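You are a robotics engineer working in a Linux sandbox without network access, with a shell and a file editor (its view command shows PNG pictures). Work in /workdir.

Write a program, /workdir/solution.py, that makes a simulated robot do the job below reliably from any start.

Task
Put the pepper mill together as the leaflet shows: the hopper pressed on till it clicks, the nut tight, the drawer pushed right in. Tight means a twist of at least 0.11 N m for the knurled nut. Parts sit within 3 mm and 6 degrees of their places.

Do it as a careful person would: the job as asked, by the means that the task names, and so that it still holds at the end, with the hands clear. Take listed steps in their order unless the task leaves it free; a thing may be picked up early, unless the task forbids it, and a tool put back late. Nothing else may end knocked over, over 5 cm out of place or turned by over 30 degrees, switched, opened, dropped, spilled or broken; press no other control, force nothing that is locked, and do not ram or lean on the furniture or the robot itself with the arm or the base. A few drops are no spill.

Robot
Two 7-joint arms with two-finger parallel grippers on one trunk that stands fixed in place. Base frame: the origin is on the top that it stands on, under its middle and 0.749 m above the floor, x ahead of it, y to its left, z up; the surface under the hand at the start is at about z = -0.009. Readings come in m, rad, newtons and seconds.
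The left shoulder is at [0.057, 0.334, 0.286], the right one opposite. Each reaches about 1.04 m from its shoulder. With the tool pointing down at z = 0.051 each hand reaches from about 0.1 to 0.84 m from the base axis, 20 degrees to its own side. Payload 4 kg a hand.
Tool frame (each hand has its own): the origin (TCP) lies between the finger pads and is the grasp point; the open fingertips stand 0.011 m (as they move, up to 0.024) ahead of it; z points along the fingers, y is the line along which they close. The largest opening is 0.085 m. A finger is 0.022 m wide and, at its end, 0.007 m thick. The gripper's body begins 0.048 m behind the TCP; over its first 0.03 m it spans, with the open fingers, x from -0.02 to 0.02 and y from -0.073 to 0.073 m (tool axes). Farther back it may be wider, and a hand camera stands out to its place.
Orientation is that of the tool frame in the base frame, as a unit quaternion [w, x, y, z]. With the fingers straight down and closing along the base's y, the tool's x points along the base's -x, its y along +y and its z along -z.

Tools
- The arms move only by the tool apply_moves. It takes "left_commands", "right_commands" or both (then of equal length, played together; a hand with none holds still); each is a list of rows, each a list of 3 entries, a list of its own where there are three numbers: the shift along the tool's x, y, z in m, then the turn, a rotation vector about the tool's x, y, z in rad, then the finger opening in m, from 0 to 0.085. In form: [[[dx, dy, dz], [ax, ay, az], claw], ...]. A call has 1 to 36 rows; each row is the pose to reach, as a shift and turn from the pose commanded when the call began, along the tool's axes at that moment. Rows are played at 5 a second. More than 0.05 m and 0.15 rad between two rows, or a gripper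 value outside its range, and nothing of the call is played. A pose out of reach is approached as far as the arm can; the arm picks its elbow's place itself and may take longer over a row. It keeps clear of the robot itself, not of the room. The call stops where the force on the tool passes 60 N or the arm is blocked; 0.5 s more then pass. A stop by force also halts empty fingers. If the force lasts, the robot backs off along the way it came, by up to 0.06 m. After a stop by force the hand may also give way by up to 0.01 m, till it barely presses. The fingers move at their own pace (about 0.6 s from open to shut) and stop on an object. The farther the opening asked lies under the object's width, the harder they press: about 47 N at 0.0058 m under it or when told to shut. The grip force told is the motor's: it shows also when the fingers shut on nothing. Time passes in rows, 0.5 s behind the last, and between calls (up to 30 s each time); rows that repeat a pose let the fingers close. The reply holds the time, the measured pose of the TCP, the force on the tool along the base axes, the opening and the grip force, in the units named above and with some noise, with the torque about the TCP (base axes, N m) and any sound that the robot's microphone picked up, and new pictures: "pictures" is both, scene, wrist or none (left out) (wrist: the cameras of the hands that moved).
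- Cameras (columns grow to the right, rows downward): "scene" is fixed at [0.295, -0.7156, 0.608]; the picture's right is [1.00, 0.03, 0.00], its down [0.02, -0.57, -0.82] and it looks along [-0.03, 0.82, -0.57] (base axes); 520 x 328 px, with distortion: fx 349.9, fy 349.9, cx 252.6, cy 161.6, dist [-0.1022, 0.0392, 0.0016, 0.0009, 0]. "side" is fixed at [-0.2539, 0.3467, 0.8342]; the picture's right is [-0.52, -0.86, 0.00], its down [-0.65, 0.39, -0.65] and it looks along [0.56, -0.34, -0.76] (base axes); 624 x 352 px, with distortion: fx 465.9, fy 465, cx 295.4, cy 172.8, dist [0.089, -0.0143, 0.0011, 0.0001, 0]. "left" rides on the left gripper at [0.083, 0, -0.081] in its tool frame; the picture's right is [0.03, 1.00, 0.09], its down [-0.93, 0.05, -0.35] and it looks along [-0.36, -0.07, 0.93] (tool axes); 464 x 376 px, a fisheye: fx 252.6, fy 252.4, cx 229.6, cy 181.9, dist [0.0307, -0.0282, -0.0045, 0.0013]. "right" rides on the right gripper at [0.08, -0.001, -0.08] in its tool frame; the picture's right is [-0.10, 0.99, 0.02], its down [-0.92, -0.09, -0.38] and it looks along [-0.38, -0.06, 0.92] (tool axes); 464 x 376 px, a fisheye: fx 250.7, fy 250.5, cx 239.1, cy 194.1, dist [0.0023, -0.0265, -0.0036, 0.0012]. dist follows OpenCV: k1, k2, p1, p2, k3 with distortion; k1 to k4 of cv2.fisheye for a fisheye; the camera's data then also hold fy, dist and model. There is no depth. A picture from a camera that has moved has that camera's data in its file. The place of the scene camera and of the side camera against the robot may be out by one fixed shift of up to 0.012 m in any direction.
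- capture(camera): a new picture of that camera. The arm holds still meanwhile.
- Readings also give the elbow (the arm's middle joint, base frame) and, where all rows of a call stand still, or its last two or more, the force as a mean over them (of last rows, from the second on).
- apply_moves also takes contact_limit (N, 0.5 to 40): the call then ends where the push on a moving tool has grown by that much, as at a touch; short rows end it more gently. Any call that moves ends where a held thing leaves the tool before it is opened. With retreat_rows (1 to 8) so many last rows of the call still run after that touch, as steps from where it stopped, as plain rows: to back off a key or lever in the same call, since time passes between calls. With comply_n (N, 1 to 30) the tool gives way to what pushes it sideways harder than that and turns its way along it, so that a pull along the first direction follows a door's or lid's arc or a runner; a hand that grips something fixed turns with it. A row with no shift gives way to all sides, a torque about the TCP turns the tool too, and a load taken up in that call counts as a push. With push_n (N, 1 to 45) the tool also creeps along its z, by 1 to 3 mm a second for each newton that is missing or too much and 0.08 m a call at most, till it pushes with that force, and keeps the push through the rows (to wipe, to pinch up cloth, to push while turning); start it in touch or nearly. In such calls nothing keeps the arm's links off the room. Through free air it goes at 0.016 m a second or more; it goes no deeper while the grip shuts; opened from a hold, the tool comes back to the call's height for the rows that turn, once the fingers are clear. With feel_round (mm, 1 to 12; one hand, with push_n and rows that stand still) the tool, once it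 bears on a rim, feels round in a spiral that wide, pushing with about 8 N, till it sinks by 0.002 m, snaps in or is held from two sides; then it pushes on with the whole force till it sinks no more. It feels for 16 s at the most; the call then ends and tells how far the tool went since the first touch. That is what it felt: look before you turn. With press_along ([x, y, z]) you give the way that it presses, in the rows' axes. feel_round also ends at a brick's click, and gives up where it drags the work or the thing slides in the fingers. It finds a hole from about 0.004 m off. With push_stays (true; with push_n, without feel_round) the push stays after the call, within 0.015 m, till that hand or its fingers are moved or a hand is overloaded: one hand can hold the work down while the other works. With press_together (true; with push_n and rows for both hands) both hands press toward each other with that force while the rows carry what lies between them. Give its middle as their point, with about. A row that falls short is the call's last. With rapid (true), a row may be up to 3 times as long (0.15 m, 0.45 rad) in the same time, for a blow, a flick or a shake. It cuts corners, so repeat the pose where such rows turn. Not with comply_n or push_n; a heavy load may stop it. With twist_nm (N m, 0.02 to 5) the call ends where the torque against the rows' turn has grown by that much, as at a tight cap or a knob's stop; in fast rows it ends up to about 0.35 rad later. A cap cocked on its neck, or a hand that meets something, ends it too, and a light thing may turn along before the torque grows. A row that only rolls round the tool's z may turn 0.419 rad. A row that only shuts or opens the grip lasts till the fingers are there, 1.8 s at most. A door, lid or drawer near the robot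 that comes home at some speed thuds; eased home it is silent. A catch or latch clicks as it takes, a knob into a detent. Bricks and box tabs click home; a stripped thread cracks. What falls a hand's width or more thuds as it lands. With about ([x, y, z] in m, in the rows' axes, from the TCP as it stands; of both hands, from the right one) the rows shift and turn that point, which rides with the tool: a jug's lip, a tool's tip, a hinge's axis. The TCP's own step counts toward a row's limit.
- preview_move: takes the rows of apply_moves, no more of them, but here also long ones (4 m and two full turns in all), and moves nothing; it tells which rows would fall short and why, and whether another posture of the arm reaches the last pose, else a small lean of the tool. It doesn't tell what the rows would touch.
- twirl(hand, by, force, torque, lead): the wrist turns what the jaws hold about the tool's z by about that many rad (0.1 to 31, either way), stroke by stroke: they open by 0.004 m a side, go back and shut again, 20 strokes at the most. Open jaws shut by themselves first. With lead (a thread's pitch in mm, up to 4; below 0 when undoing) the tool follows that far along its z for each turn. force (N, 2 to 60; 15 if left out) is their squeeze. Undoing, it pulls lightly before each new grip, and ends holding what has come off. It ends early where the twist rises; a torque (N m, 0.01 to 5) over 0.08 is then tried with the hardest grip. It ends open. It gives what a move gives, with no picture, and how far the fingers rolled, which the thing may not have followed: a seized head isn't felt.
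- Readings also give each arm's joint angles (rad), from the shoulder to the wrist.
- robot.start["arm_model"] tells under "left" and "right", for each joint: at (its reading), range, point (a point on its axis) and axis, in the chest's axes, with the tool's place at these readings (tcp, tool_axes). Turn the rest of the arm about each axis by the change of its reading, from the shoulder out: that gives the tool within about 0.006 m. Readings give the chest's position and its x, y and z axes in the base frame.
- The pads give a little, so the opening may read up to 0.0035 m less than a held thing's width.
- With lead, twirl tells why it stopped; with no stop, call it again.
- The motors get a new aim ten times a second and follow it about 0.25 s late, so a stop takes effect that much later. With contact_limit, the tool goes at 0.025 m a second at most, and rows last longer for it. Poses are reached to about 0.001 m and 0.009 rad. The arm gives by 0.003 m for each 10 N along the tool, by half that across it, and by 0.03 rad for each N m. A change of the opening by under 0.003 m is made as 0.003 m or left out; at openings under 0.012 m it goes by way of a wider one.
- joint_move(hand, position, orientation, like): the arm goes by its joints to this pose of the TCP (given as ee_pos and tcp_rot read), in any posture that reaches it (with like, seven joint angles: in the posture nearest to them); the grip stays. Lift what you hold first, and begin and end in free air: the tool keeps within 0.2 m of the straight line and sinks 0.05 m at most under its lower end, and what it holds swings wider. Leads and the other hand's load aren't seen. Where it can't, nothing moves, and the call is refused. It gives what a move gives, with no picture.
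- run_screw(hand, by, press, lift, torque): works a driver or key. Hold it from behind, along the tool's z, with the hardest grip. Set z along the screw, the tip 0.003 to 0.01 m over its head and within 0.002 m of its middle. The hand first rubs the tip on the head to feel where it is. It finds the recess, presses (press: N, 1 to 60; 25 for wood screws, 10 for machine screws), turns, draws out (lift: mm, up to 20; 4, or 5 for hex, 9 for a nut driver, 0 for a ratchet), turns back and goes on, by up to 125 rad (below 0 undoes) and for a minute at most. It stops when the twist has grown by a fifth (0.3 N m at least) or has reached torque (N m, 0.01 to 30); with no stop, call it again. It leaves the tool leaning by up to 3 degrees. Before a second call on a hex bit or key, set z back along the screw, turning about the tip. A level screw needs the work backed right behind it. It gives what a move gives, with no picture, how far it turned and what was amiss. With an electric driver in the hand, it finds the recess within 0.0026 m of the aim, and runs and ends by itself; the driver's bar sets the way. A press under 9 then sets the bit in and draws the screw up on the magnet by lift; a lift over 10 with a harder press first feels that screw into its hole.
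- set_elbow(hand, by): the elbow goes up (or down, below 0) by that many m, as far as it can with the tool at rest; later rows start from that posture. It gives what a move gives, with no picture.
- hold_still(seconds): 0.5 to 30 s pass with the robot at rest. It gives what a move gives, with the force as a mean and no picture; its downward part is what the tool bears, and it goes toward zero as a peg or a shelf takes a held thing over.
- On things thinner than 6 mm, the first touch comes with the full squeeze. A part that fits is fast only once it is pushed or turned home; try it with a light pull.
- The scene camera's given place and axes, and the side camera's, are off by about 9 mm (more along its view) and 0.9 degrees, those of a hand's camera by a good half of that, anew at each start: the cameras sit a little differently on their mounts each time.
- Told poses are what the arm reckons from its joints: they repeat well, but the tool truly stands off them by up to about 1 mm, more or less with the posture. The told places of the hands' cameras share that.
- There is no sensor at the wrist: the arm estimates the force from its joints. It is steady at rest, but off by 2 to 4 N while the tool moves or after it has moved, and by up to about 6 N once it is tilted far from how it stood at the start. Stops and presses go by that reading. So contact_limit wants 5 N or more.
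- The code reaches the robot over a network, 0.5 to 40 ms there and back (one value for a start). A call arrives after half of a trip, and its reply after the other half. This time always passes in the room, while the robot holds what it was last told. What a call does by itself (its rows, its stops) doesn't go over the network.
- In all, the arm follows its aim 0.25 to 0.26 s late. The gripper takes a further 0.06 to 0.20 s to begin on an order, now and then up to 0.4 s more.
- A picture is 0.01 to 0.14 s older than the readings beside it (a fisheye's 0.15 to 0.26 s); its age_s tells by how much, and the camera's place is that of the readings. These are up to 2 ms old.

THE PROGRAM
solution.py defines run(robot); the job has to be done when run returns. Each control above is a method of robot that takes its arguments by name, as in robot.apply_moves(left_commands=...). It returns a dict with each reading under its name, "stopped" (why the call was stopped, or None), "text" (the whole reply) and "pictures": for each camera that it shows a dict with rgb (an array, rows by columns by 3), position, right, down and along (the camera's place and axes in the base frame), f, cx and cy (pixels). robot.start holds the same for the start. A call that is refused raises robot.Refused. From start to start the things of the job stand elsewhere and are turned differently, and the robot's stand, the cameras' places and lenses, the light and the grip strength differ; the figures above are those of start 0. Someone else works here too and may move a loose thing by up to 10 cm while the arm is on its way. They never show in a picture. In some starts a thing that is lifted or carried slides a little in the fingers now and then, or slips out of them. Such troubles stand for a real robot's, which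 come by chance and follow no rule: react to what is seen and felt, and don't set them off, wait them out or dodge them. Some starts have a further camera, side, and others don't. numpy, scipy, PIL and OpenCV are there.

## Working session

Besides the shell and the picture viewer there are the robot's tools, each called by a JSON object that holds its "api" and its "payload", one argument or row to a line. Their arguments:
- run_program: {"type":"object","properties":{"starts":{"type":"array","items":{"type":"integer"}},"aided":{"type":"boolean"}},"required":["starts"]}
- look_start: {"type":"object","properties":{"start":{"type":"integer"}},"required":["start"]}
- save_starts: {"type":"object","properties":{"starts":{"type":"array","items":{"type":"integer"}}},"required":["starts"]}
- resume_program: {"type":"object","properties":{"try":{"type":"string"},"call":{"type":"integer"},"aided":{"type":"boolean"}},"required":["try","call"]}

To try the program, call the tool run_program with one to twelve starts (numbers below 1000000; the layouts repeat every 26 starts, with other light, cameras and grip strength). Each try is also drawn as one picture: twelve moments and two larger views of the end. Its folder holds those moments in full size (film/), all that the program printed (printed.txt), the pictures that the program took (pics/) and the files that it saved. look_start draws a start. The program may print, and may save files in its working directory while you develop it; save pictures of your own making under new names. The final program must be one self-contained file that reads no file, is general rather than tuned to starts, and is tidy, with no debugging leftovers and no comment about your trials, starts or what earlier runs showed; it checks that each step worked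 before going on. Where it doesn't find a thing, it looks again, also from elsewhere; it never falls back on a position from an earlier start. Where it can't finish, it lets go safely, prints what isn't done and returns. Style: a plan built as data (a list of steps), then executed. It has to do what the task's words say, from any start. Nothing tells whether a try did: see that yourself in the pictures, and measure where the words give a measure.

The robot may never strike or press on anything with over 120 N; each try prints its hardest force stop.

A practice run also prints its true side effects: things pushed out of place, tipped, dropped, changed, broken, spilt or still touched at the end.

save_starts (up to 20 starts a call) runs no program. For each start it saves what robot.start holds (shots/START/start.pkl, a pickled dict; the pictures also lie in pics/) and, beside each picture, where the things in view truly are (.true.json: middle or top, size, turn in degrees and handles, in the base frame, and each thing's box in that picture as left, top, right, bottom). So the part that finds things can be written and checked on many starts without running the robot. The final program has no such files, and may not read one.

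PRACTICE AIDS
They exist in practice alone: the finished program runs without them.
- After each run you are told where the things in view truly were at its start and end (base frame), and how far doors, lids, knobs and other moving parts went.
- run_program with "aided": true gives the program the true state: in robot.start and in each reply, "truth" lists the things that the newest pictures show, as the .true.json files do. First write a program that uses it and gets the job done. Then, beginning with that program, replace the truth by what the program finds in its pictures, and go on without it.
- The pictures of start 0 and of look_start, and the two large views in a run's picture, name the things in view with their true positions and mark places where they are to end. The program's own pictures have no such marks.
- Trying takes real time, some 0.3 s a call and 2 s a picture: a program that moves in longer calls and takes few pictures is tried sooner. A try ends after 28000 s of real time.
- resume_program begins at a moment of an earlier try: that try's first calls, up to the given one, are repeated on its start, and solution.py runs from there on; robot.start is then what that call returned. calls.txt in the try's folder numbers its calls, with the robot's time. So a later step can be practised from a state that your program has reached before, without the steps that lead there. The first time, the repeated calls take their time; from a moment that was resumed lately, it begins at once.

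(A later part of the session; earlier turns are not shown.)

```bash
cd /workdir/dev; cat src/60_hands.py
```

```text
# ---------------------------------------------------------------------------- looking and handling

SAFE_HEIGHT = 0.37
STATIONS = [(0.37, 0.33, 0.0), (0.37, 0.33, -2.0), (0.62, 0.28, 0.0), (0.56, 0.2, 2.4),
            (0.5, 0.05, -1.5), (0.3, 0.08, 0.0), (0.18, 0.05, -1.5)]  # x, y, heading; mirrored on the right
LEANS = (0.0, 0.15, -0.15, 0.3, -0.3, 0.45, -0.45, 0.6, -0.6, 0.8, -0.8)
STEEP_LEANS = (0.8, -0.8, 0.65, -0.65, 0.95, -0.95)
CLOSE, HIGH = (0.06, 0.1, 0.15), (0.37, 0.42, 0.49)  # how far back a hand stands to look
OUT = 100.0  # the strain of a pose that cannot be taken
NO_VIEW = 8.0  # the cost of a viewpoint that is not worth taking


@dataclass
class Hold:
    """Which arm takes a part and how, and to which pose it can bring it that way."""
    form: Kind
    arm: Arm
    grip: Grip
    tool: np.ndarray  # in the part's frame
    goal: np.ndarray
    source: np.ndarray = None  # the part's pose when it was taken
    bias: np.ndarray = None  # how far off that pose the hand's camera saw it, in the tool's axes
    tries: int = 0  # how many setbacks may pass before the part is put down again

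    @property
    def kind(self):
        return self.form.part

    @property
    def frame(self):
        return self.arm.tool @ np.linalg.inv(self.tool)


class Handler:
    """Finds, picks up and puts down the parts, by poses that are in reach and have room."""

    def __init__(self, robot):
        self.rig = Rig(robot)
        self.scene = Scene(self.rig.fixed_solids())
        self.worker = None  # the arm that works over the mill
        self.held = None
        self.misses = []  # where parts were expected and not met with
        self.unsteady = [NUT]  # the forms that are pinched crosswise first, to centre them
        self.fumbles = 0  # the tries in a row that have not picked a part up
        self.barred = {arm: [] for arm in self.rig.arms}  # poses that an arm failed to take

    def strain(self, arm, tools, opening, but=(), extra=()):
        """How awkward tool poses are: 0 with room and reach to spare, OUT or more if impossible."""
        scene = self.scene
        postures, margin = arm.solve(tools)
        strain = np.where(margin > 0.02, 1 - ramp(margin, 0, 0.3), OUT)
        strain += 1.5 - 1.5 * ramp(postures[..., 5], 0.1, 0.4) + ramp(np.abs(postures[..., 4]), 1.1, 1.5)
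        strain += 3 * ramp(np.abs(postures[..., 0]), 1.9, 2.6) + 3 * ramp(-postures[..., 1], 0.0, 0.35)
        for pose_failed in self.barred[arm]:
            change = np.linalg.inv(pose_failed) @ tools
            strain += 4 * (length(place_of(change)) < 0.06) * (np.trace(change, axis1=-2, axis2=-1) > 3.95)
        inside = margin > 0.02
        if inside.any():
            centres, radii = arm.balls(tools[inside], opening)
            room = clearance(scene.solids(*but) + list(extra), centres, radii)
            room = np.minimum(room, (centres[..., 2] - radii - scene.table)[:, radii > 0.01].min(1))
            own = clearance(scene.fixed + list(extra), centres, radii)
            cost = OUT * (room < 0.001) + 3 * (1 - ramp(room, 0, 0.012)) + 3 * (1 - ramp(own, 0, 0.035))
            if scene.clutter:
                cost += (0.012 - clearance([scene.clutter], centres, radii)).clip(0) * 200
            strain[inside] += cost
        return strain

    def in_the_way(self, arm):
        scene = self.scene
        table = Solid(pose((scene.table - 0.1) * UP), (2, 2, 0.1))
        return [table] + scene.solids() + self.rig.other(arm).solids() + [scene.clutter] * bool(scene.clutter)

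    def park(self, arm):
        arm.park(self.in_the_way(arm))

    def go(self, arm, tool, alone=True):
        if alone:
            self.park(self.rig.other(arm))
        try:
            arm.travel(tool, self.in_the_way(arm))
        except Setback:
            self.barred[arm].append(tool)
            raise

    def look(self, arm):
        picture = self.rig.call("capture", camera=arm.name)["pictures"][arm.name]
        fingers = hand_balls(arm.width)
        fingers = fingers[fingers[:, 2] > -0.09]
        columns = [(*each.shoulder[:2], z, 0.048) for each in self.rig.arms for z in np.arange(0.04, 0.3, 0.04)]
        hidden = np.vstack([np.c_[carry(arm.tool, fingers[:, :3]), fingers[:, 3] + 0.001], columns])
        first = 6 * self.rig.arms.index(arm)
        view = View(picture, self.scene.gauge[first:first + 6], hidden)
        keep(self, arm, picture, hidden)  # DEBUG
        return view

    def viewpoint(self, arm, target, heading, backs=CLOSE):
        """The best pose from which the hand points at a target with its camera on a given side."""
        back, lean, toward = (grid.ravel() for grid in np.meshgrid(backs, (0, 0.25, 0.5, 0.75), around(8)))
        tools = pose(target, hand_axes(heading, lean, toward)) @ pose(-back[:, None] * UP)
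        cost = self.strain(arm, tools, WIDE_OPEN) + 3 * lean + 10 * (back - backs[0])
        cost += OUT * (tools[:, 2, 3] < target[2] + backs[0] - 0.02)
        sight = np.linspace(target + 0.01 * UP, carry(tools, [CAMERA])[:, 0], 20, axis=1)
        cost += OUT * (clearance(self.scene.fixed + self.scene.boards, sight, 0.004) < 0)
        cost += 2 * (clearance(self.scene.solids(), sight[:, 2:], 0.004) < 0)
        return min(cost.min(), NO_VIEW), tools[cost.argmin()]

    def opposite_viewpoints(self, arm, target, backs=CLOSE):
        options = [self.viewpoint(arm, target, heading, backs) for heading in around(12)]
        return min(zip(options[:6], options[6:]), key=lambda pair: sum(map(FIRST, pair)))

    def tour(self, viewpoints_for, arms=None):
        """Views from the viewpoints of the arm that takes them best, in the order that spares its wrist."""
        options = {arm: viewpoints_for(arm) for arm in arms or self.rig.arms}
        arm = min(options, key=lambda arm: sum(map(FIRST, options[arm])) + 4 * bool(len(arm.load)))
        tools = [tool for cost, tool in options[arm] if cost < NO_VIEW]
        tools.sort(key=lambda tool: arm.solve(tool)[0][6], reverse=bool(arm.posture[6] > 0))
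        views = []
        for tool in tools:
            self.open_wide(arm)
            try:
                self.go(arm, tool)
                views.append(self.look(arm))
            except Setback:
                if self.held or self.rig.reply["stopped"]:
                    raise
        return views

    def open_wide(self, arm):
        if arm.claw < WIDE_OPEN and not len(arm.load):
            self.rise(arm, WIDE_OPEN)
            arm.fingers(WIDE_OPEN)

    def rise(self, arm, opening):
        """Lifts the hand till it has room for this opening."""
        lifts = np.arange(0, 0.2, 0.02)
        roomy = arm.room(shifted(arm.tool, lifts[:, None] * UP), self.scene.solids(), opening) > 0.012
        if roomy.argmax():
            arm.nudge(lifts[roomy.argmax()] * UP, 0.02)

    def top_of(self, form, frame=None):
        points = self.scene.points_of(form, frame)
        return np.r_[middle_of(points)[:2], points[:, 2].max()]

    def examine(self, form, frame):
        """Looks from all round at what may be a part, and notes how it lies; tells whether it is there."""
        scene, kind, target = self.scene, form.part, self.top_of(form, frame)
        views = self.tour(lambda arm: [self.viewpoint(arm, target, heading) for heading in around(4)])
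        least = 0.065 if kind in FAINT else SURE
        if not views or not scene.search(kind.forms, scene.chart(kind, views, target, 0.07), least, 2):
            return False
        if kind is NUT:
            scene.settle_nut(views)
        return True

    def find(self, kind):
        """Searches the table from above: where the part was last seen, among the others, and then farther out."""
        scene, views, doubtful = self.scene, [], []
        middle = np.mean([pose((0.3, 0, 0)), *scene.places.values()], 0)
        last = scene.lost.get(kind, scene.hints.get(kind, middle))
        spots = scene.clutter.spots(scene.table, 0.04, 0.16)
        spots = spots[scene.vacant(kind, spots + 0.004 * UP)]
        spots = spots[np.argsort(np.minimum(length(spots - place_of(last)), 0.1 + length(spots - place_of(middle))))]
        while len(spots) and len(views) < 28:
            target, spots = spots[0], spots[length(spots - spots[0]) > 0.07]
            fresh = self.tour(lambda arm: self.opposite_viewpoints(arm, target, HIGH))
            if not fresh:
                continue
            chart = scene.chart(kind, fresh, target, 0.33)
            if kind is CASE and scene.search([CASE], chart):
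                return
            for merit, form, frame in scene.matches(kind.forms, chart):
                doubts = sum(length(place_of(frame - each)) < 0.015 for each in self.misses)
                if kind in scene.lost:
                    away = length(place_of(frame @ scene.within(form) - last)[:2])
                    doubts += (away > 0.03 and scene.clutter.distance(place_of(frame)[None])[0] < 0) - 0.4 * (away < 0.06)
                doubtful.append((merit / (1 + doubts), form, frame))
            if self.sift(doubtful, SURE):
                return
            views += chart.views
            spots = spots[tones_at(views, spots)[1] < 0.5]
        if not self.sift(doubtful, 0.05):
            raise Setback(f"the {kind.name} was not found")

    def sift(self, matches, least):
        """Examines the best few matches and strikes them off; tells whether one was the part."""
        for _ in range(4):
            merit, form, frame = max(matches, key=FIRST, default=(0, None, None))
            if merit < least:
                break
            if self.examine(form, frame):
                return True
            matches[:] = [each for each in matches if length(place_of(each[2] - frame)) > 0.03]
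        return False

    def missed(self, form, reason):
        """Notes that a part is not where it was thought to be, and returns the setback."""
        self.scene.lost[form.part] = self.scene.pose_of(form)
        self.misses.append(self.scene.places[form])
        return Setback(f"the {form.name} {reason}")

    def locate(self, kind):
        """The form in which a part lies on the table; it is looked for if that is not known."""
        scene = self.scene
        if kind is SPINDLE and kind in scene.lost and BLOCK in scene.places:
            views = self.tour(lambda arm: self.opposite_viewpoints(arm, self.top_of(STAND, scene.places[BLOCK])))
            if views and scene.track(BLOCK, views) and scene.spindle_in_block(views):
                self.unsteady.append(STAND)
                scene.forget(SPINDLE)
                scene.places[STAND] = scene.places.pop(BLOCK)
        if kind in scene.lost or not scene.form_of(kind):
            self.find(kind)
        return scene.form_of(kind)

    def inspect(self, form, arms=None):
        """Measures a part from close by, and sees whether the things round it have been moved."""
        scene, before = self.scene, self.scene.places[form]
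        views = self.tour(lambda arm: self.opposite_viewpoints(arm, self.top_of(form)), arms)
        if not views or not scene.track(form, views):
            raise self.missed(form, "is not where it was seen")
        if length(place_of(scene.places[form] - before)) > 0.025:
            raise Setback(f"the {form.name} has been moved")
        if form is NUT and scene.settle_nut(views) is not NUT:
            self.examine(NUT, before)
            raise Setback("the nut does not seem to stand upright")
        for other, frame in list(scene.places.items()):
            if (other is not form and tones_at(views, scene.points_of(other))[1].min() > 0.15
                    and scene.likeness(other, frame, views, strict=False) < 0.15):
                scene.search([other], scene.chart(other, views, place_of(frame), 0.17))
        return views

    def ways(self, form, arms=None, grips=None, leans=LEANS):
        """The ways to hold a part: the arm, the grip, the tool's poses in the part's frame, and a cost."""
        for lean, arm, grip in itertools.product(leans, arms or self.rig.arms, grips or form.grips):
            cost = 4 * abs(abs(lean) - leans[0]) + (abs(lean) != leans[0])
            cost += 0.5 * (arm is not self.worker) + 1.5 * form.grips.index(grip)
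            yield arm, grip, np.linalg.inv(self.scene.within(form)) @ grip.holds(self.scene.size, lean), cost

    def choose_hold(self, form, goals, costs, least=14.0, **limits):
        """The easiest way to take a part to one of the goals, each a run of its poses; or None."""
        scene, best = self.scene, None
        raised = shifted(scene.pose_of(form), np.outer((0, 0.05), UP))[:, None]
        for arm, grip, holds, cost in self.ways(form, **limits):
            width = grip.width * MM * scene.size
            taking = cost + self.strain(arm, raised @ holds, width + grip.spare * MM, [form]).max(0)
            for index in np.argsort(taking)[:3 if len(holds) > 8 else 8]:
                if taking[index] < least:
                    total = self.strain(arm, goals @ holds[index], width + 0.008, [form]).max(1) + costs
                    if taking[index] + total.min() < least:
                        least = taking[index] + total.min()
                        best = Hold(form, arm, grip, holds[index], goals[total.argmin(), -1])
        note("hold", form.name, best and (best.arm.name, round(np.pi - tilt_of(raised[0, 0] @ best.tool), 2), best.grip.width, round(float(tilt_of(best.goal)), 1)), round(least, 2))  # DEBUG
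        return best

    def above(self, hold):
        """The pose from which the hand goes down to a part."""
        tool = self.scene.pose_of(hold.form) @ hold.tool
        return shifted(tool, max(0.045, self.top_of(hold.form)[2] + 0.04 - tool[2, 3]) * UP)

    def take(self, hold, views):
        """Picks a part up, after a last look from just above it."""
        scene, form, arm = self.scene, hold.form, hold.arm
        crosswise = [replace(hold, tool=spun(pose(), turn) @ hold.tool) for turn in (1.57, -1.57, 1.0, -1.0)]
        strain = self.strain(arm, scene.pose_of(form) @ [each.tool for each in crosswise], 0.038, [form])
        twice = form in self.unsteady and strain.min() < 6
        first = crosswise[(strain + (0, 0, 1, 1)).argmin()] if twice else hold
        if arm.room(self.above(first), self.in_the_way(arm)) < 0.02:
            arm.fingers((hold.grip.width * scene.size + hold.grip.spare) * MM)
        self.go(arm, self.above(first))
        view, before = self.look(arm), scene.places[form]
        if (tones_at(scene.past_mill(form, [view]), scene.points_of(form))[1] > 0.02).mean() > 0.6:
            if not scene.track(form, [view]):
                raise self.missed(form, "is not under the hand")
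            if length(place_of(scene.places[form] - before)) > 0.005:
                raise Setback(f"the {form.name} has been moved")
            learn = form in ON_THE_TABLE and form is not NUT
            scene.places[form] = scene.pinpoint(form, before, views + [view], learn)[0]
        check(self, form)  # DEBUG
        if first is not hold:
            self.pinch(first)
            arm.fingers(arm.width + hold.grip.spare * MM)
            arm.line(self.above(first), 0.015)
        self.pick_up(hold)

    def pinch(self, hold):
        """Shuts the fingers on a part, which centres it between them."""
        scene, form, arm = self.scene, hold.form, hold.arm
        width, aim = hold.grip.width * MM * scene.size, scene.pose_of(form) @ hold.tool
        if not arm.is_at(self.above(hold), 0.01, 0.2):
            self.go(arm, self.above(hold))
        arm.fingers(width + hold.grip.spare * MM)
        try:
            tool = self.reach_down(hold, aim)
        except Setback:
            self.barred[arm].append(aim)
            raise
        arm.fingers(width - hold.grip.slack * MM - 0.005)
        note("grip", form.name, round(arm.width * 1000, 1), round(width * 1000, 1), step_between(tool, arm.tool)[0] * 1000)  # DEBUG
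        if abs(arm.width - width + 0.0008) > hold.grip.slack * MM:
            raise self.missed(form, "is not between the fingers as it should be")
        closing = arm.tool[:3, 1]
        shift = place_of(tool - aim) + closing * (place_of(arm.tool - tool) @ closing)
        scene.places[form] = shifted(scene.places[form], shift)

    def reach_down(self, hold, tool):
        """Lowers the open hand round a part; for a flat part, it feels for the table."""
        arm, width = hold.arm, hold.grip.width * MM * self.scene.size
        if hold.grip.z > 2 or self.scene.places[hold.form][2, 3] > self.scene.table + 0.05:
            arm.home_in(tool)
        else:
            arm.home_in(shifted(tool, 0.002 * UP))
            if arm.creep(shifted(tool, -0.01 * UP), 0.001, 6):
                rise = hold.grip.z * MM - (fingertips(width) - fingertips(arm.width)) * tool[2, 2]
                note("table felt", (arm.tool[2, 3] + rise - tool[2, 3]) * 1000)  # DEBUG
                if arm.tool[2, 3] + rise > tool[2, 3] + 0.0035:
                    raise Setback(f"the fingers came down on the {hold.kind.name}")
                tool = shifted(tool, (arm.tool[2, 3] + rise - tool[2, 3]) * UP)
            arm.nudge(0.009 * UP, 0.01)
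            for gap in (0.003, 0.001, 0.0):
                arm.line(shifted(tool, gap * UP))
        if not arm.is_at(tool, 0.0025, 0.04):
            raise Setback(f"the {arm.name} hand did not get down to the {hold.kind.name}")
        return tool

    def pick_up(self, hold):
        scene, arm = self.scene, hold.arm
        self.pinch(hold)
        hold.source, self.fumbles = scene.pose_of(hold.form), 0
        seen = scene.fit(hold.kind.shape, hold.source, [self.look(arm)], 0.003, free=(0, 1))[0]
        hold.bias = (place_of(seen - hold.source) @ arm.tool[:3, :3]).clip(-0.0015, 0.0015)
        note("bias", hold.bias * 1000)  # DEBUG
        hold.tool, self.held = np.linalg.inv(hold.source) @ arm.tool, hold
        points = scene.points_of(hold.kind, np.linalg.inv(hold.tool))
        points = points[::len(points) // 60 + 1]
        arm.load = np.c_[points, np.full(len(points), 0.001)]
        if hold.form is STAND:
            scene.places[BLOCK] = scene.places[STAND]
        scene.forget(hold.kind)
        if arm.nudge(0.03 * UP, 0.01):
            raise Setback(f"the {hold.kind.name} did not come up")

    def sight_load(self, view):
        """Sees whether the held part has slid down or sagged in the fingers, and allows for it."""
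        scene, hold = self.scene, self.held
        tool = hold.arm.tool @ pose(hold.bias)
        pads = pose(carry(tool, [0.008 * UP])[0], about(2, bearing(tool[:3, 1]) - np.pi / 2))
        within = np.linalg.inv(pads) @ tool @ np.linalg.inv(hold.tool)
        shape = hold.kind.shape.moved(pose(place_of(within) / scene.size, within[:3, :3]))
        free, sags = ((1, 2, 4), (0, 0.1, -0.1)) if hold.kind.sides else ((1, 2), (0,))
        found = [scene.fit(shape, pads @ pose(-drop * UP, about(1, sag)), [view], 0.003, free, pads[:3, :3])
                 for drop in (0, 0.004, 0.008) for sag in sags]
        frame, support = max(found, key=SECOND)
        frame = frame if support > 1.15 * found[0][1] else found[0][0]
        (_, _, rise), (_, sag, _) = step_between(pads, frame)
        note("load", hold.kind.name, round(rise * 1000, 1), round(np.degrees(sag), 1), round(support, 2), round(found[0][1], 2))  # DEBUG
        if support > 0.22:
            change = pose(rise * (rise < -0.003) * UP, about(1, sag * (abs(sag) > 0.05)))
            hold.tool = np.linalg.inv(pads @ change @ within) @ tool

    def let_go(self, spare=0.012):
        arm, self.held = self.held.arm, None
        arm.load = arm.load[:0]
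        arm.fingers(arm.width + spare)

    def put_down(self, frame):
        """Lowers the held part to a pose till it touches, and lets go of it."""
        scene, hold, arm = self.scene, self.held, self.held.arm
        tool = frame @ hold.tool
        self.go(arm, shifted(tool, 0.03 * UP))
        if not arm.creep(shifted(tool, 0.005 * UP), 0.005):
            arm.creep(shifted(tool, -0.008 * UP), 0.001, 6)
        if hold.kind is CASE or tilt_of(frame) < 0.05 and tilt_of(hold.source) < 0.05:
            scene.places[hold.kind] = frame
        else:
            scene.lost[hold.kind] = frame
        self.let_go(hold.grip.spare * MM)
        arm.nudge(0.06 * UP, 0.015)

    def free_spots(self, radius, but=()):
        """Places on the table for a part, and for each how cramped it would stand there."""
        scene = self.scene
        spots = scene.clutter.spots(scene.table, 0.025, 0.0)
        gap = clearance(scene.solids(*but) + [scene.clutter], spots[:, None] + 0.01 * UP, radius)
        return spots[gap > 0.006], 2 - 2 * ramp(gap[gap > 0.006], 0, 0.045)

    def upright_strain(self, arm, spots, height, but=()):
        """For each spot, the mean strain of an upright hand that turns round above it."""
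        tools = pose(spots[:, None] + height * UP, hand_axes(around(12)))
        return np.sort(self.strain(arm, tools, 0.05, but).clip(None, 6), 1)[:, :9].mean(1)

    def handy_places(self, kind, axes=np.eye(3)):
        """Poses on the table of a part that is tilted so, and what it costs the worker to take it there."""
        scene, arm = self.scene, self.worker
        points = scene.points_of(kind, pose(axes=axes))
        foot = np.r_[middle_of(points)[:2], points[:, 2].min()]
        spots, costs = self.free_spots(length((points - foot)[:, :2]).max(), [kind])
        mine, other = (self.upright_strain(each, spots, 0.03, [kind]) for each in (arm, self.rig.other(arm)))
        costs += 2 * mine
        if CASE in scene.places:
            costs += 4 * np.abs(length(spots - place_of(scene.places[CASE])) - 0.2)
        best, turns = np.union1d(np.argsort(costs)[:25], np.argsort(costs + 2 * other)[:20]), around(12)
        goals = pose(spots[best, None], about(2, turns)) @ pose(-foot, axes)
        return goals.reshape(-1, 1, 4, 4), np.repeat(costs[best] - costs.min(), len(turns))

    def stopovers(self, form, goals, goal_costs, **limits):
        """Places on the table from which a part could be taken on to one of the goals, and their costs."""
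        places, costs = self.handy_places(form.part, form.within[:3, :3])
        onward = np.full(len(places), OUT)
        for arm, grip, holds, cost in self.ways(form, **limits):
            opening = (grip.width * self.scene.size + grip.spare) * MM
            for hold in holds[::len(holds) // 8 or 1]:
                rest = cost + (self.strain(arm, goals @ hold, opening - 0.008, [form]).max(1) + goal_costs).min()
                if rest < 14:
                    onward = np.minimum(onward, rest + self.strain(arm, places[:, 0] @ hold, opening, [form]))
        return places, costs + onward - min(onward.min(), 14)

    def fetch(self, form, goals, **limits):
        """Looks at a part and picks it up so that it can reach a goal; tells whether there is a way.

        `goals` is called anew after the look and gives the runs of poses and their costs.
        """
        hold = self.choose_hold(form, *goals(), **limits)
        if hold:
            views = self.inspect(form, [hold.arm])
            hold = self.choose_hold(form, *goals(), arms=[hold.arm], **limits)
            if hold:
                self.take(hold, views)
        return bool(hold)

    def fetch_or_shift(self, form, goals, leans):
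        """Fetches a part by its first grip, and tells whether it has.

        Where there is no way, or that grip keeps failing, the part is moved to a better place instead.
        """
        limits, grips = {"grips": form.grips[:1], "leans": leans}, form.grips
        self.fumbles += 1
        if self.fumbles > 3 and self.fumbles % 2 == 0 and len(grips) > 1:
            grips = grips[1:]
        elif self.fetch(form, goals, **limits):
            return True
        if form is STAND or not self.fetch(form, lambda: self.stopovers(form, *goals(), **limits),
                                           grips=grips, least=24):
            self.inspect(form)
            raise Setback(f"there is no way to take the {form.name}")
        self.put_down(self.held.goal)
        return False

    def turn_up(self, form):
        """Turns a part that has fallen over toward upright, as far as one grip can."""
        kind, lying = form.part, form.within[:3, :3]
        righted = about(1, -1.6) @ lying if tilt_of(lying) > 2 else np.eye(3)
        if kind is LID:  # leaning fingers cannot lay it flat, so it is left to tip the rest of the way
            righted = about(1, 1.15)
        if tilt_of(lying) > 3.1 and not kind.sides:  # it may be tipped to whichever side is handiest
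            frames = spun(self.scene.places[form], around(16))
            tools = frames @ form.grips[0].holds(self.scene.size, -0.8)[0]
            strain = [self.strain(arm, spun(tools, turn), 0.07, [form]) for arm in self.rig.arms for turn in around(2)]
            self.scene.places[form] = frames[np.min(strain, 0).argmin()]
        if self.fetch_or_shift(form, lambda: self.handy_places(kind, righted), STEEP_LEANS):
            self.put_down(self.held.goal)

    def free_hands(self):
        """After a setback: lifts the hands off the work and, unless it is worth keeping, puts their load down."""
        scene, hold = self.scene, self.held
        if hold and (not len(hold.arm.load) or hold.tries < -1):
            scene.lost[hold.kind] = hold.frame
            self.let_go()
        for arm in sorted(self.rig.arms, key=lambda arm: -arm.tool[2, 3]):
            if not len(arm.load) and arm.width > arm.claw + 0.002:
                arm.fingers(arm.width + 0.012)
            self.rise(arm, arm.width)
        if self.held:
            hold.tries -= 1
            if hold.tries < 0 and hold.form is STAND:
                self.put_down(hold.source)
            elif hold.tries < 0:
                goals, costs = self.handy_places(hold.kind, hold.form.within[:3, :3])
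                costs += self.strain(hold.arm, goals[:, 0] @ hold.tool, hold.arm.width + 0.016)
                self.put_down(goals[costs.argmin(), 0] if costs.min() < OUT else hold.source)
```

```bash
cd /workdir/dev; sed -n 1,300p src/70_steps.py
```

```text
# ---------------------------------------------------------------------------- the steps

DRAWER_OUT, DRAWER_LET_GO, DRAWER_HOME = 88, 34, 5.5  # its middle's distance from the mill's axis, mm
THREAD, SQUARE = 12.5, 7.5  # their lengths on the spindle, mm
NUT_TIGHT = 133.5  # the tight nut's foot over the mill's, mm
SEARCH = np.vstack([np.zeros(3), 0.0008 * level(around(6)), 0.0016 * level(around(8))])


class Assembler(Handler):
    """The steps of the job. Each checks its own result and raises a Setback if that is amiss."""

    def survey(self):
        scene, views = self.scene, []
        for arm in self.rig.arms:
            arm.nudge(max(0.01, SAFE_HEIGHT - arm.tool[2, 3]) * UP)
        for arm, (x, y, heading) in itertools.product(self.rig.arms, STATIONS):
            with contextlib.suppress(Setback):
                axes = hand_axes(heading * arm.side, 0.18, heading * arm.side)
                self.go(arm, pose((x, y * arm.side, SAFE_HEIGHT), axes))
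                views.append(self.look(arm))
        scene.study(views)
        for frame in list(scene.places.values()):
            if tones_at(views, place_of(frame))[1] < 1.3:
                views = views + self.tour(lambda arm: self.opposite_viewpoints(arm, place_of(frame), HIGH))
        if views is not scene.overview:
            scene.study(views)

    def find_parts(self):
        for form in ON_THE_TABLE:
            self.locate(form.part)
        self.scene.clutter = Clutter(self.scene.overview, self.scene.table, self.scene.solids())

    def feel_table(self):
        scene = self.scene
        spots, costs = self.free_spots(0.02)
        costs = [costs + self.upright_strain(arm, spots, 0.03) + 2 * length(spots - place_of(scene.places[CASE]))
                 for arm in self.rig.arms]
        side, index = np.unravel_index(np.argmin(costs), np.shape(costs))
        arm, spot = self.rig.arms[side], spots[index]
        tools = pose(spot + fingertips(0) * UP, hand_axes(around(12)))
        tool = tools[self.strain(arm, tools, 0).argmin()]
        self.go(arm, shifted(tool, 0.1 * UP))
        if tones_at([self.look(arm)], spot + disc(0, 0, 5, 15, 25))[0][:, BARE].mean() < 0.8:
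            self.barred[arm] += list(tools)
            raise Setback("something lies where the table was to be felt")
        arm.fingers(0)
        arm.line(shifted(tool, 0.035 * UP), 0.02)
        arm.creep(shifted(tool, -0.025 * UP), 0.003)
        if not self.rig.reply["stopped"] or arm.tool[2, 3] > tool[2, 3] + 0.02:
            raise Setback("the table was not felt where it was seen")
        note("table", scene.table, arm.tool[2, 3] - fingertips(0))  # DEBUG
        scene.set_table(arm.tool[2, 3] - fingertips(0))
        arm.nudge(0.1 * UP, 0.02)

    def sight_mill(self, views):
        """Measures the case in fresh views."""
        scene, before = self.scene, self.scene.places[CASE]
        if not views or not scene.track(CASE, views[-1:]):
            scene.lost[CASE] = before
            self.find(CASE)
        if not views or length(place_of(scene.places[CASE] - before)) > 0.012:
            raise Setback("the case was not where it had been seen")
        scene.places[CASE] = scene.pinpoint(CASE, scene.places[CASE], views, learn=len(views) > 1)[0]
        check(self, CASE)  # DEBUG
        return views

    def find_front(self):
        """Looks at the four faces of the case; tells whether it is clear which has the drawer's opening."""
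        scene = self.scene
        top, faces = place_of(scene.in_mill(z=80)), yaw_of(scene.places[CASE]) + around(4)
        views = self.sight_mill(self.tour(lambda arm: [
            min((self.viewpoint(arm, top + 0.07 * level(face + turn), face + turn) for turn in (0, 0.4, -0.4)),
                key=FIRST) for face in faces]))
        shades = [scene.lintel_shade(scene.in_mill(turn=turn), views) for turn in around(4)]
        note("shades", shades)  # DEBUG
        fronts = [turn for turn, shade in zip(around(4), shades) if (shade or 0) > 0.25]
        fronts = fronts or [turn for turn, shade in zip(around(4), shades) if shade is None]
        if len(fronts) == 1:
            scene.places[CASE] = scene.in_mill(turn=fronts[0])
            scene.mounted = {kind: spun(pose(), -fronts[0]) @ seat for kind, seat in scene.mounted.items()}
        check(self, CASE)  # DEBUG
        return len(fronts) == 1

    def post_poses(self, worker, spot, but=()):
        """Poses in which the other hand's shut fingers stand in the way of the crank, and their strain."""
        size, helper = self.scene.size, self.rig.other(worker)
        toward, lean, roll = (grid.ravel() for grid in np.meshgrid(around(24), (1.2, 1.35, 1.5), around(4)))
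        tools = pose(spot + (141 * UP - 47 * level(toward)) * MM * size, hand_axes(toward + roll, lean, toward))
        tools = tools @ pose(-fingertips(0) * UP)
        over = pose(spot + 0.16 * size * UP, hand_axes(bearing(spot - worker.shoulder)))
        sweep = worker.solids(over, 0.08) + [rod(place_of(over) + 0.068 * UP, place_of(over) + 0.2 * UP, 0.105)]
        strain = np.maximum(self.strain(helper, tools, 0, (*but, CASE), sweep),
                            self.strain(helper, shifted(tools, 0.06 * UP), 0, (*but, CASE)))
        return tools, strain + 0.3 * np.abs(np.sin(roll))

    def lane_strain(self, frames, but):
        """For poses of the case, the strain of sliding the drawer in."""
        size, grip = self.scene.size, DRAWER.grips[0]
        lane = frames[:, None] @ pose(np.outer((DRAWER_OUT, DRAWER_HOME + 20), (MM * size, 0, 0)) + 0.01 * UP)
        holds = np.array([grip.holds(size, -lean)[0] for lean in (0.3, 0.45, 0.6)])
        strain = np.min([self.strain(arm, lane[:, :, None] @ holds, 0.075, but).max(1).min(1)
                         for arm in self.rig.arms], 0)
        gap = clearance(self.scene.solids(*but) + [self.scene.clutter], self.scene.points_of(DRAWER, lane[:, 0]), 0)
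        return strain + 8 * (1 - ramp(gap, 0, 0.02))

    def work_places(self):
        """Poses of the case at which the job can be done, with their costs and workers; its own is first."""
        scene, arms, spindle = self.scene, self.rig.arms, self.locate(SPINDLE)
        here, gone = scene.places[CASE], (CASE, RING, HOPPER, LID, CRANK, NUT)
        spots, costs = self.free_spots(0.066 * scene.size, [CASE])
        spots, costs = np.vstack([place_of(here), spots]), np.r_[-1.5, costs + 3 * length(spots - place_of(here))]
        costs += 2 * ramp(spots[:, 0], 0.25, 0.1)
        costs += 20 * ramp(length(spots - place_of(scene.places[spindle])) + 0.04 * (spindle is STAND), 0.14, 0.11)
        upright = np.array([sum(self.upright_strain(arm, spots, z, gone) for z in (0.06, 0.11, 0.21)) for arm in arms])
        holds = np.vstack([spindle.grips[0].holds(scene.size, lean) for lean in (0, 0.3, -0.3)])
        costs += 0.5 * np.min([self.strain(arm, scene.places[spindle] @ holds, 0.026, [spindle, CASE]).min() + strain
                               for arm, strain in zip(arms, upright)], 0).clip(None, 18) + 0.05 * upright.max(0)
        options = []
        for index in [0, *1 + np.argsort((costs + upright.min(0))[1:])[:60]]:
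            both = [upright[side, index] + self.post_poses(arm, spots[index], gone)[1].min()
                    for side, arm in enumerate(arms)]
            frames = pose(spots[index], about(2, yaw_of(here) + around(16 if index else 1)))
            total = costs[index] + min(both) + self.lane_strain(frames, (*gone, DRAWER))
            options += [(frame, cost, arms[np.argmin(both)]) for frame, cost in zip(frames, total)]
            BREAK[tuple(spots[index][:2])] = np.array([costs[index], upright[np.argmin(both), index], min(both) - upright[np.argmin(both), index], total.min() - costs[index] - min(both)])  # DEBUG
        return options[:1] + sorted(options[1:], key=SECOND)[:150]

    def stand_case(self):
        """Sees to it that the case stands where both hands can work on it."""
        self.locate(CASE)
        for moves in range(3):
            front_known = self.find_front()
            options = self.work_places()
            note("places", [(o[0][:2, 3], round(float(yaw_of(o[0])), 2), round(o[1], 2), o[2].name) for o in options[:2]])  # DEBUG
            _, cost, self.worker = options[0]
            frames, costs, _ = map(np.array, zip(*options[1:]))
            if front_known and cost < costs.min() + moves:
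                return
            if self.fetch(CASE, lambda: (frames[:, None], costs - costs.min())):
                self.put_down(self.held.goal)
            elif front_known and cost < OUT / 2:
                return
        raise Setback("there is no place to work on the case")

    def pick_for_mill(self, kind, route):
        """Picks a part up so that it can follow a route in the mill; if need be, by way of a handier place."""
        for _ in range(6):
            form = self.locate(kind)
            leans = LEANS if form in (STAND, SPINDLE, DRAWER) else STEEP_LEANS if kind is SPINDLE else [0.0]
            if form is not kind and kind is not SPINDLE:
                self.turn_up(form)
            elif self.fetch_or_shift(form, lambda: (route(), 0.0), leans):
                return
        raise Setback(f"there is no way to take the {kind.name} to the mill")

    def way_down(self, kind):
        """For each of many turns, a part's poses over the mill and in its seat."""
        heights = (100 if kind is SPINDLE else 160, kind.seat + 12)
        return np.stack([self.scene.in_mill(z=z, turn=around(24)) for z in heights], 1)

    def look_past_load(self):
        view = self.look(self.held.arm)
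        self.sight_load(view)
        return view.without(self.scene.points_of(self.held.kind, self.held.frame))

    def hover(self):
        """Brings the held part over the mill and returns its turn.

        The case is measured from two sides; one is enough for the lid, whose hole is wide.
        """
        hold, arm, turns, views = self.held, self.held.arm, around(24), []
        tools = self.way_down(hold.kind) @ hold.tool
        strain = self.strain(arm, tools, arm.width + 0.012, [CASE]).max(1)
        sweep = ndimage.maximum_filter1d(strain, 9 if hold.kind is CRANK else 1, mode="wrap")
        last = (sweep + 0.5 * np.roll(strain, 12).clip(None, 3)).argmin()
        first = (strain + 1.5 * np.cos(turns - turns[last])).argmin()
        note("hover", round(sweep[last], 2), round(strain[first], 2), first, last)  # DEBUG
        if strain[last] > OUT / 2:
            raise Setback(f"the {arm.name} hand cannot reach the mill")
        for index in [last] if hold.kind is LID else dict.fromkeys((first, last)):
            self.go(arm, self.way_down(hold.kind)[index, 0] @ hold.tool)
            views.append(self.look_past_load())
        self.sight_mill(views)
        return turns[last]

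    def lower_into_seat(self, tries):
        """Lowers the held part at one (shift, turn) after another till it sinks to its seat."""
        scene, hold, arm, kind = self.scene, self.held, self.held.arm, self.held.kind

        def tool(height):
            return shifted(scene.in_mill(z=height, turn=turn) @ hold.tool, shift)

        def proud():
            return (arm.tool - tool(kind.seat))[2, 3] / MM

        leeway, shoulders = kind.leeway, []
        for count, (shift, turn) in enumerate(tries):
            arm.line(tool(kind.entry + 14), 0.012)
            for gap in (9, 6, 4, 3, kind.seat - 6 - kind.entry):
                if arm.creep(tool(kind.entry + gap), 0.005 if gap > 0 else 0.002):
                    break
            note("lower", kind.name, shift * 1000, round(turn, 2), round(proud(), 1), (arm.tool - tool(0))[:2, 3] * 1000, arm.reading("contact_force"))  # DEBUG
            if kind is not CRANK and proud() > leeway and (proud() < leeway + 8 or count % 4 == 1):
                self.sight_load(self.look(arm))
            if proud() < leeway:
                return turn
            if kind is CRANK:
                shoulders.append(proud() - THREAD * (proud() > SQUARE + THREAD / 2))
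                leeway = np.percentile(shoulders, 75) - SQUARE + kind.leeway
            arm.nudge((tool(kind.entry + 12) - arm.tool)[2, 3] * UP, 0.008)
        raise Setback(f"the {kind.name} did not go into its seat")

    def mount(self, kind):
        """Puts a part on the mill's axis."""
        scene = self.scene
        if not self.held:
            if kind is SPINDLE and self.work_places()[0][1] > 12:
                self.stand_case()
            self.pick_for_mill(kind, lambda: self.way_down(kind)[::2])
            self.held.tries = 9 if kind is SPINDLE else 1
        arm, turn = self.held.arm, self.hover()
        self.rig.heard = ""
        if kind is CRANK:
            turn = self.lower_into_seat((np.zeros(3), turn + 0.1 * step) for step in range(-9, 10))
        else:
            self.lower_into_seat((shift, turn) for shift in SEARCH)
        self.let_go()
        scene.mounted[kind] = spun(pose(kind.seat * MM * scene.size * UP), turn)
        arm.nudge((scene.in_mill(z=205) - arm.tool)[2, 3] * UP, 0.015)

    def over_mill(self, height, opening):
        """The worker's upright poses with the fingertips at a height over the mill's foot, and their strain."""
        tools = pose(place_of(self.scene.in_mill(z=height)) + fingertips(opening) * UP, hand_axes(around(12)))
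        return tools, self.strain(self.worker, tools, opening, [CASE])

    def sight_from_above(self):
        tools, strain = self.over_mill(204, WIDE_OPEN)
        first = (strain[:6] + strain[6:]).argmin()
        viewpoints = [(strain[index], tools[index]) for index in (first, first + 6)]
        return self.sight_mill(self.tour(lambda arm: viewpoints, [self.worker]))

    def touch_from_above(self, height, opening):
        """Sets the worker's fingertips on the mill; returns how far above this height they touch, in mm."""
        arm = self.worker
        tools, strain = self.over_mill(height, opening)
        tool = tools[(strain + 0.1 * np.abs(arm.solve(tools)[0][:, 6] - arm.posture[6])).argmin()]
        self.go(arm, shifted(tool, 0.045 * UP))
        arm.fingers(opening)
        arm.home_in(shifted(tool, 0.01 * UP))
        arm.creep(shifted(tool, -0.008 * UP), 0.001, 6)
        note("touch", height, (arm.tool - tool)[2, 3] / MM, self.rig.reply["stopped"], arm.reading("contact_force"))  # DEBUG
        return (arm.tool - tool)[2, 3] / MM

    def press_hopper(self):
        """Presses on the hopper's rim with both fingertips, ever harder, till it clicks."""
        def clicked():
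            return "snap" in self.rig.heard or "click" in self.rig.heard

        if clicked():
            return
        self.sight_from_above()
        self.touch_from_above(LID.seat, 0.0538 * self.scene.size - 0.007)
        for force in (15, 25, 35, 45):
            if not clicked():
                self.worker.rest(12, push_n=force)
                note("press", force, self.rig.heard, self.worker.tool[2, 3] * 1000, self.worker.width * 1000)  # DEBUG
        self.worker.nudge(0.07 * UP, 0.015)
        if not clicked():
            raise Setback("the hopper did not click")

    def sight_crank(self):
        """Measures the case and the way that the crank points."""
        scene, views, found = self.scene, self.sight_from_above(), []
        knob = CRANK.patches[0][0] * scene.size
        for turn, droop in itertools.product(around(24), (0.05, 0.2)):
            guess = scene.in_mill(z=CRANK.seat + 1, turn=turn) @ pose(axes=about(1, droop))
            if min(tones_at([view], carry(guess, knob))[0][:, BARE].mean() for view in views) < 0.5:
                frame, support = scene.fit(CRANK.shape, guess, views, 0.008, free=(3, 4, 5))
                found.append((frame, support * tones_at(views, carry(frame, knob))[0][:, WARM].mean()))
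        frame, merit = max(found, key=SECOND, default=(None, 0))
        note("crank", sorted(round(s, 2) for _, s in found)[::-1][:6], found and np.degrees([yaw_of(frame), tilt_of(frame)]))  # DEBUG
        if merit < 0.12:
            raise Setback("the crank is not seen on the mill")
        scene.mounted[CRANK] = np.linalg.inv(scene.places[CASE]) @ frame
        return frame

    def round_nut(self, tool):
        """Sets the worker's open fingers round the nut."""
        self.go(self.worker, shifted(tool, 0.035 * UP), alone=False)
        self.worker.fingers(0.034)
        self.worker.home_in(tool)
        if not self.worker.is_at(tool, 0.003, 0.04):
            raise Setback("the fingers did not get down to the nut")

    def screw_down(self):
        """Turns the nut till the torque has been reached twice over."""
        scene, arm = self.scene, self.worker
        height, tight = NUT.seat + 2.5, 0
```

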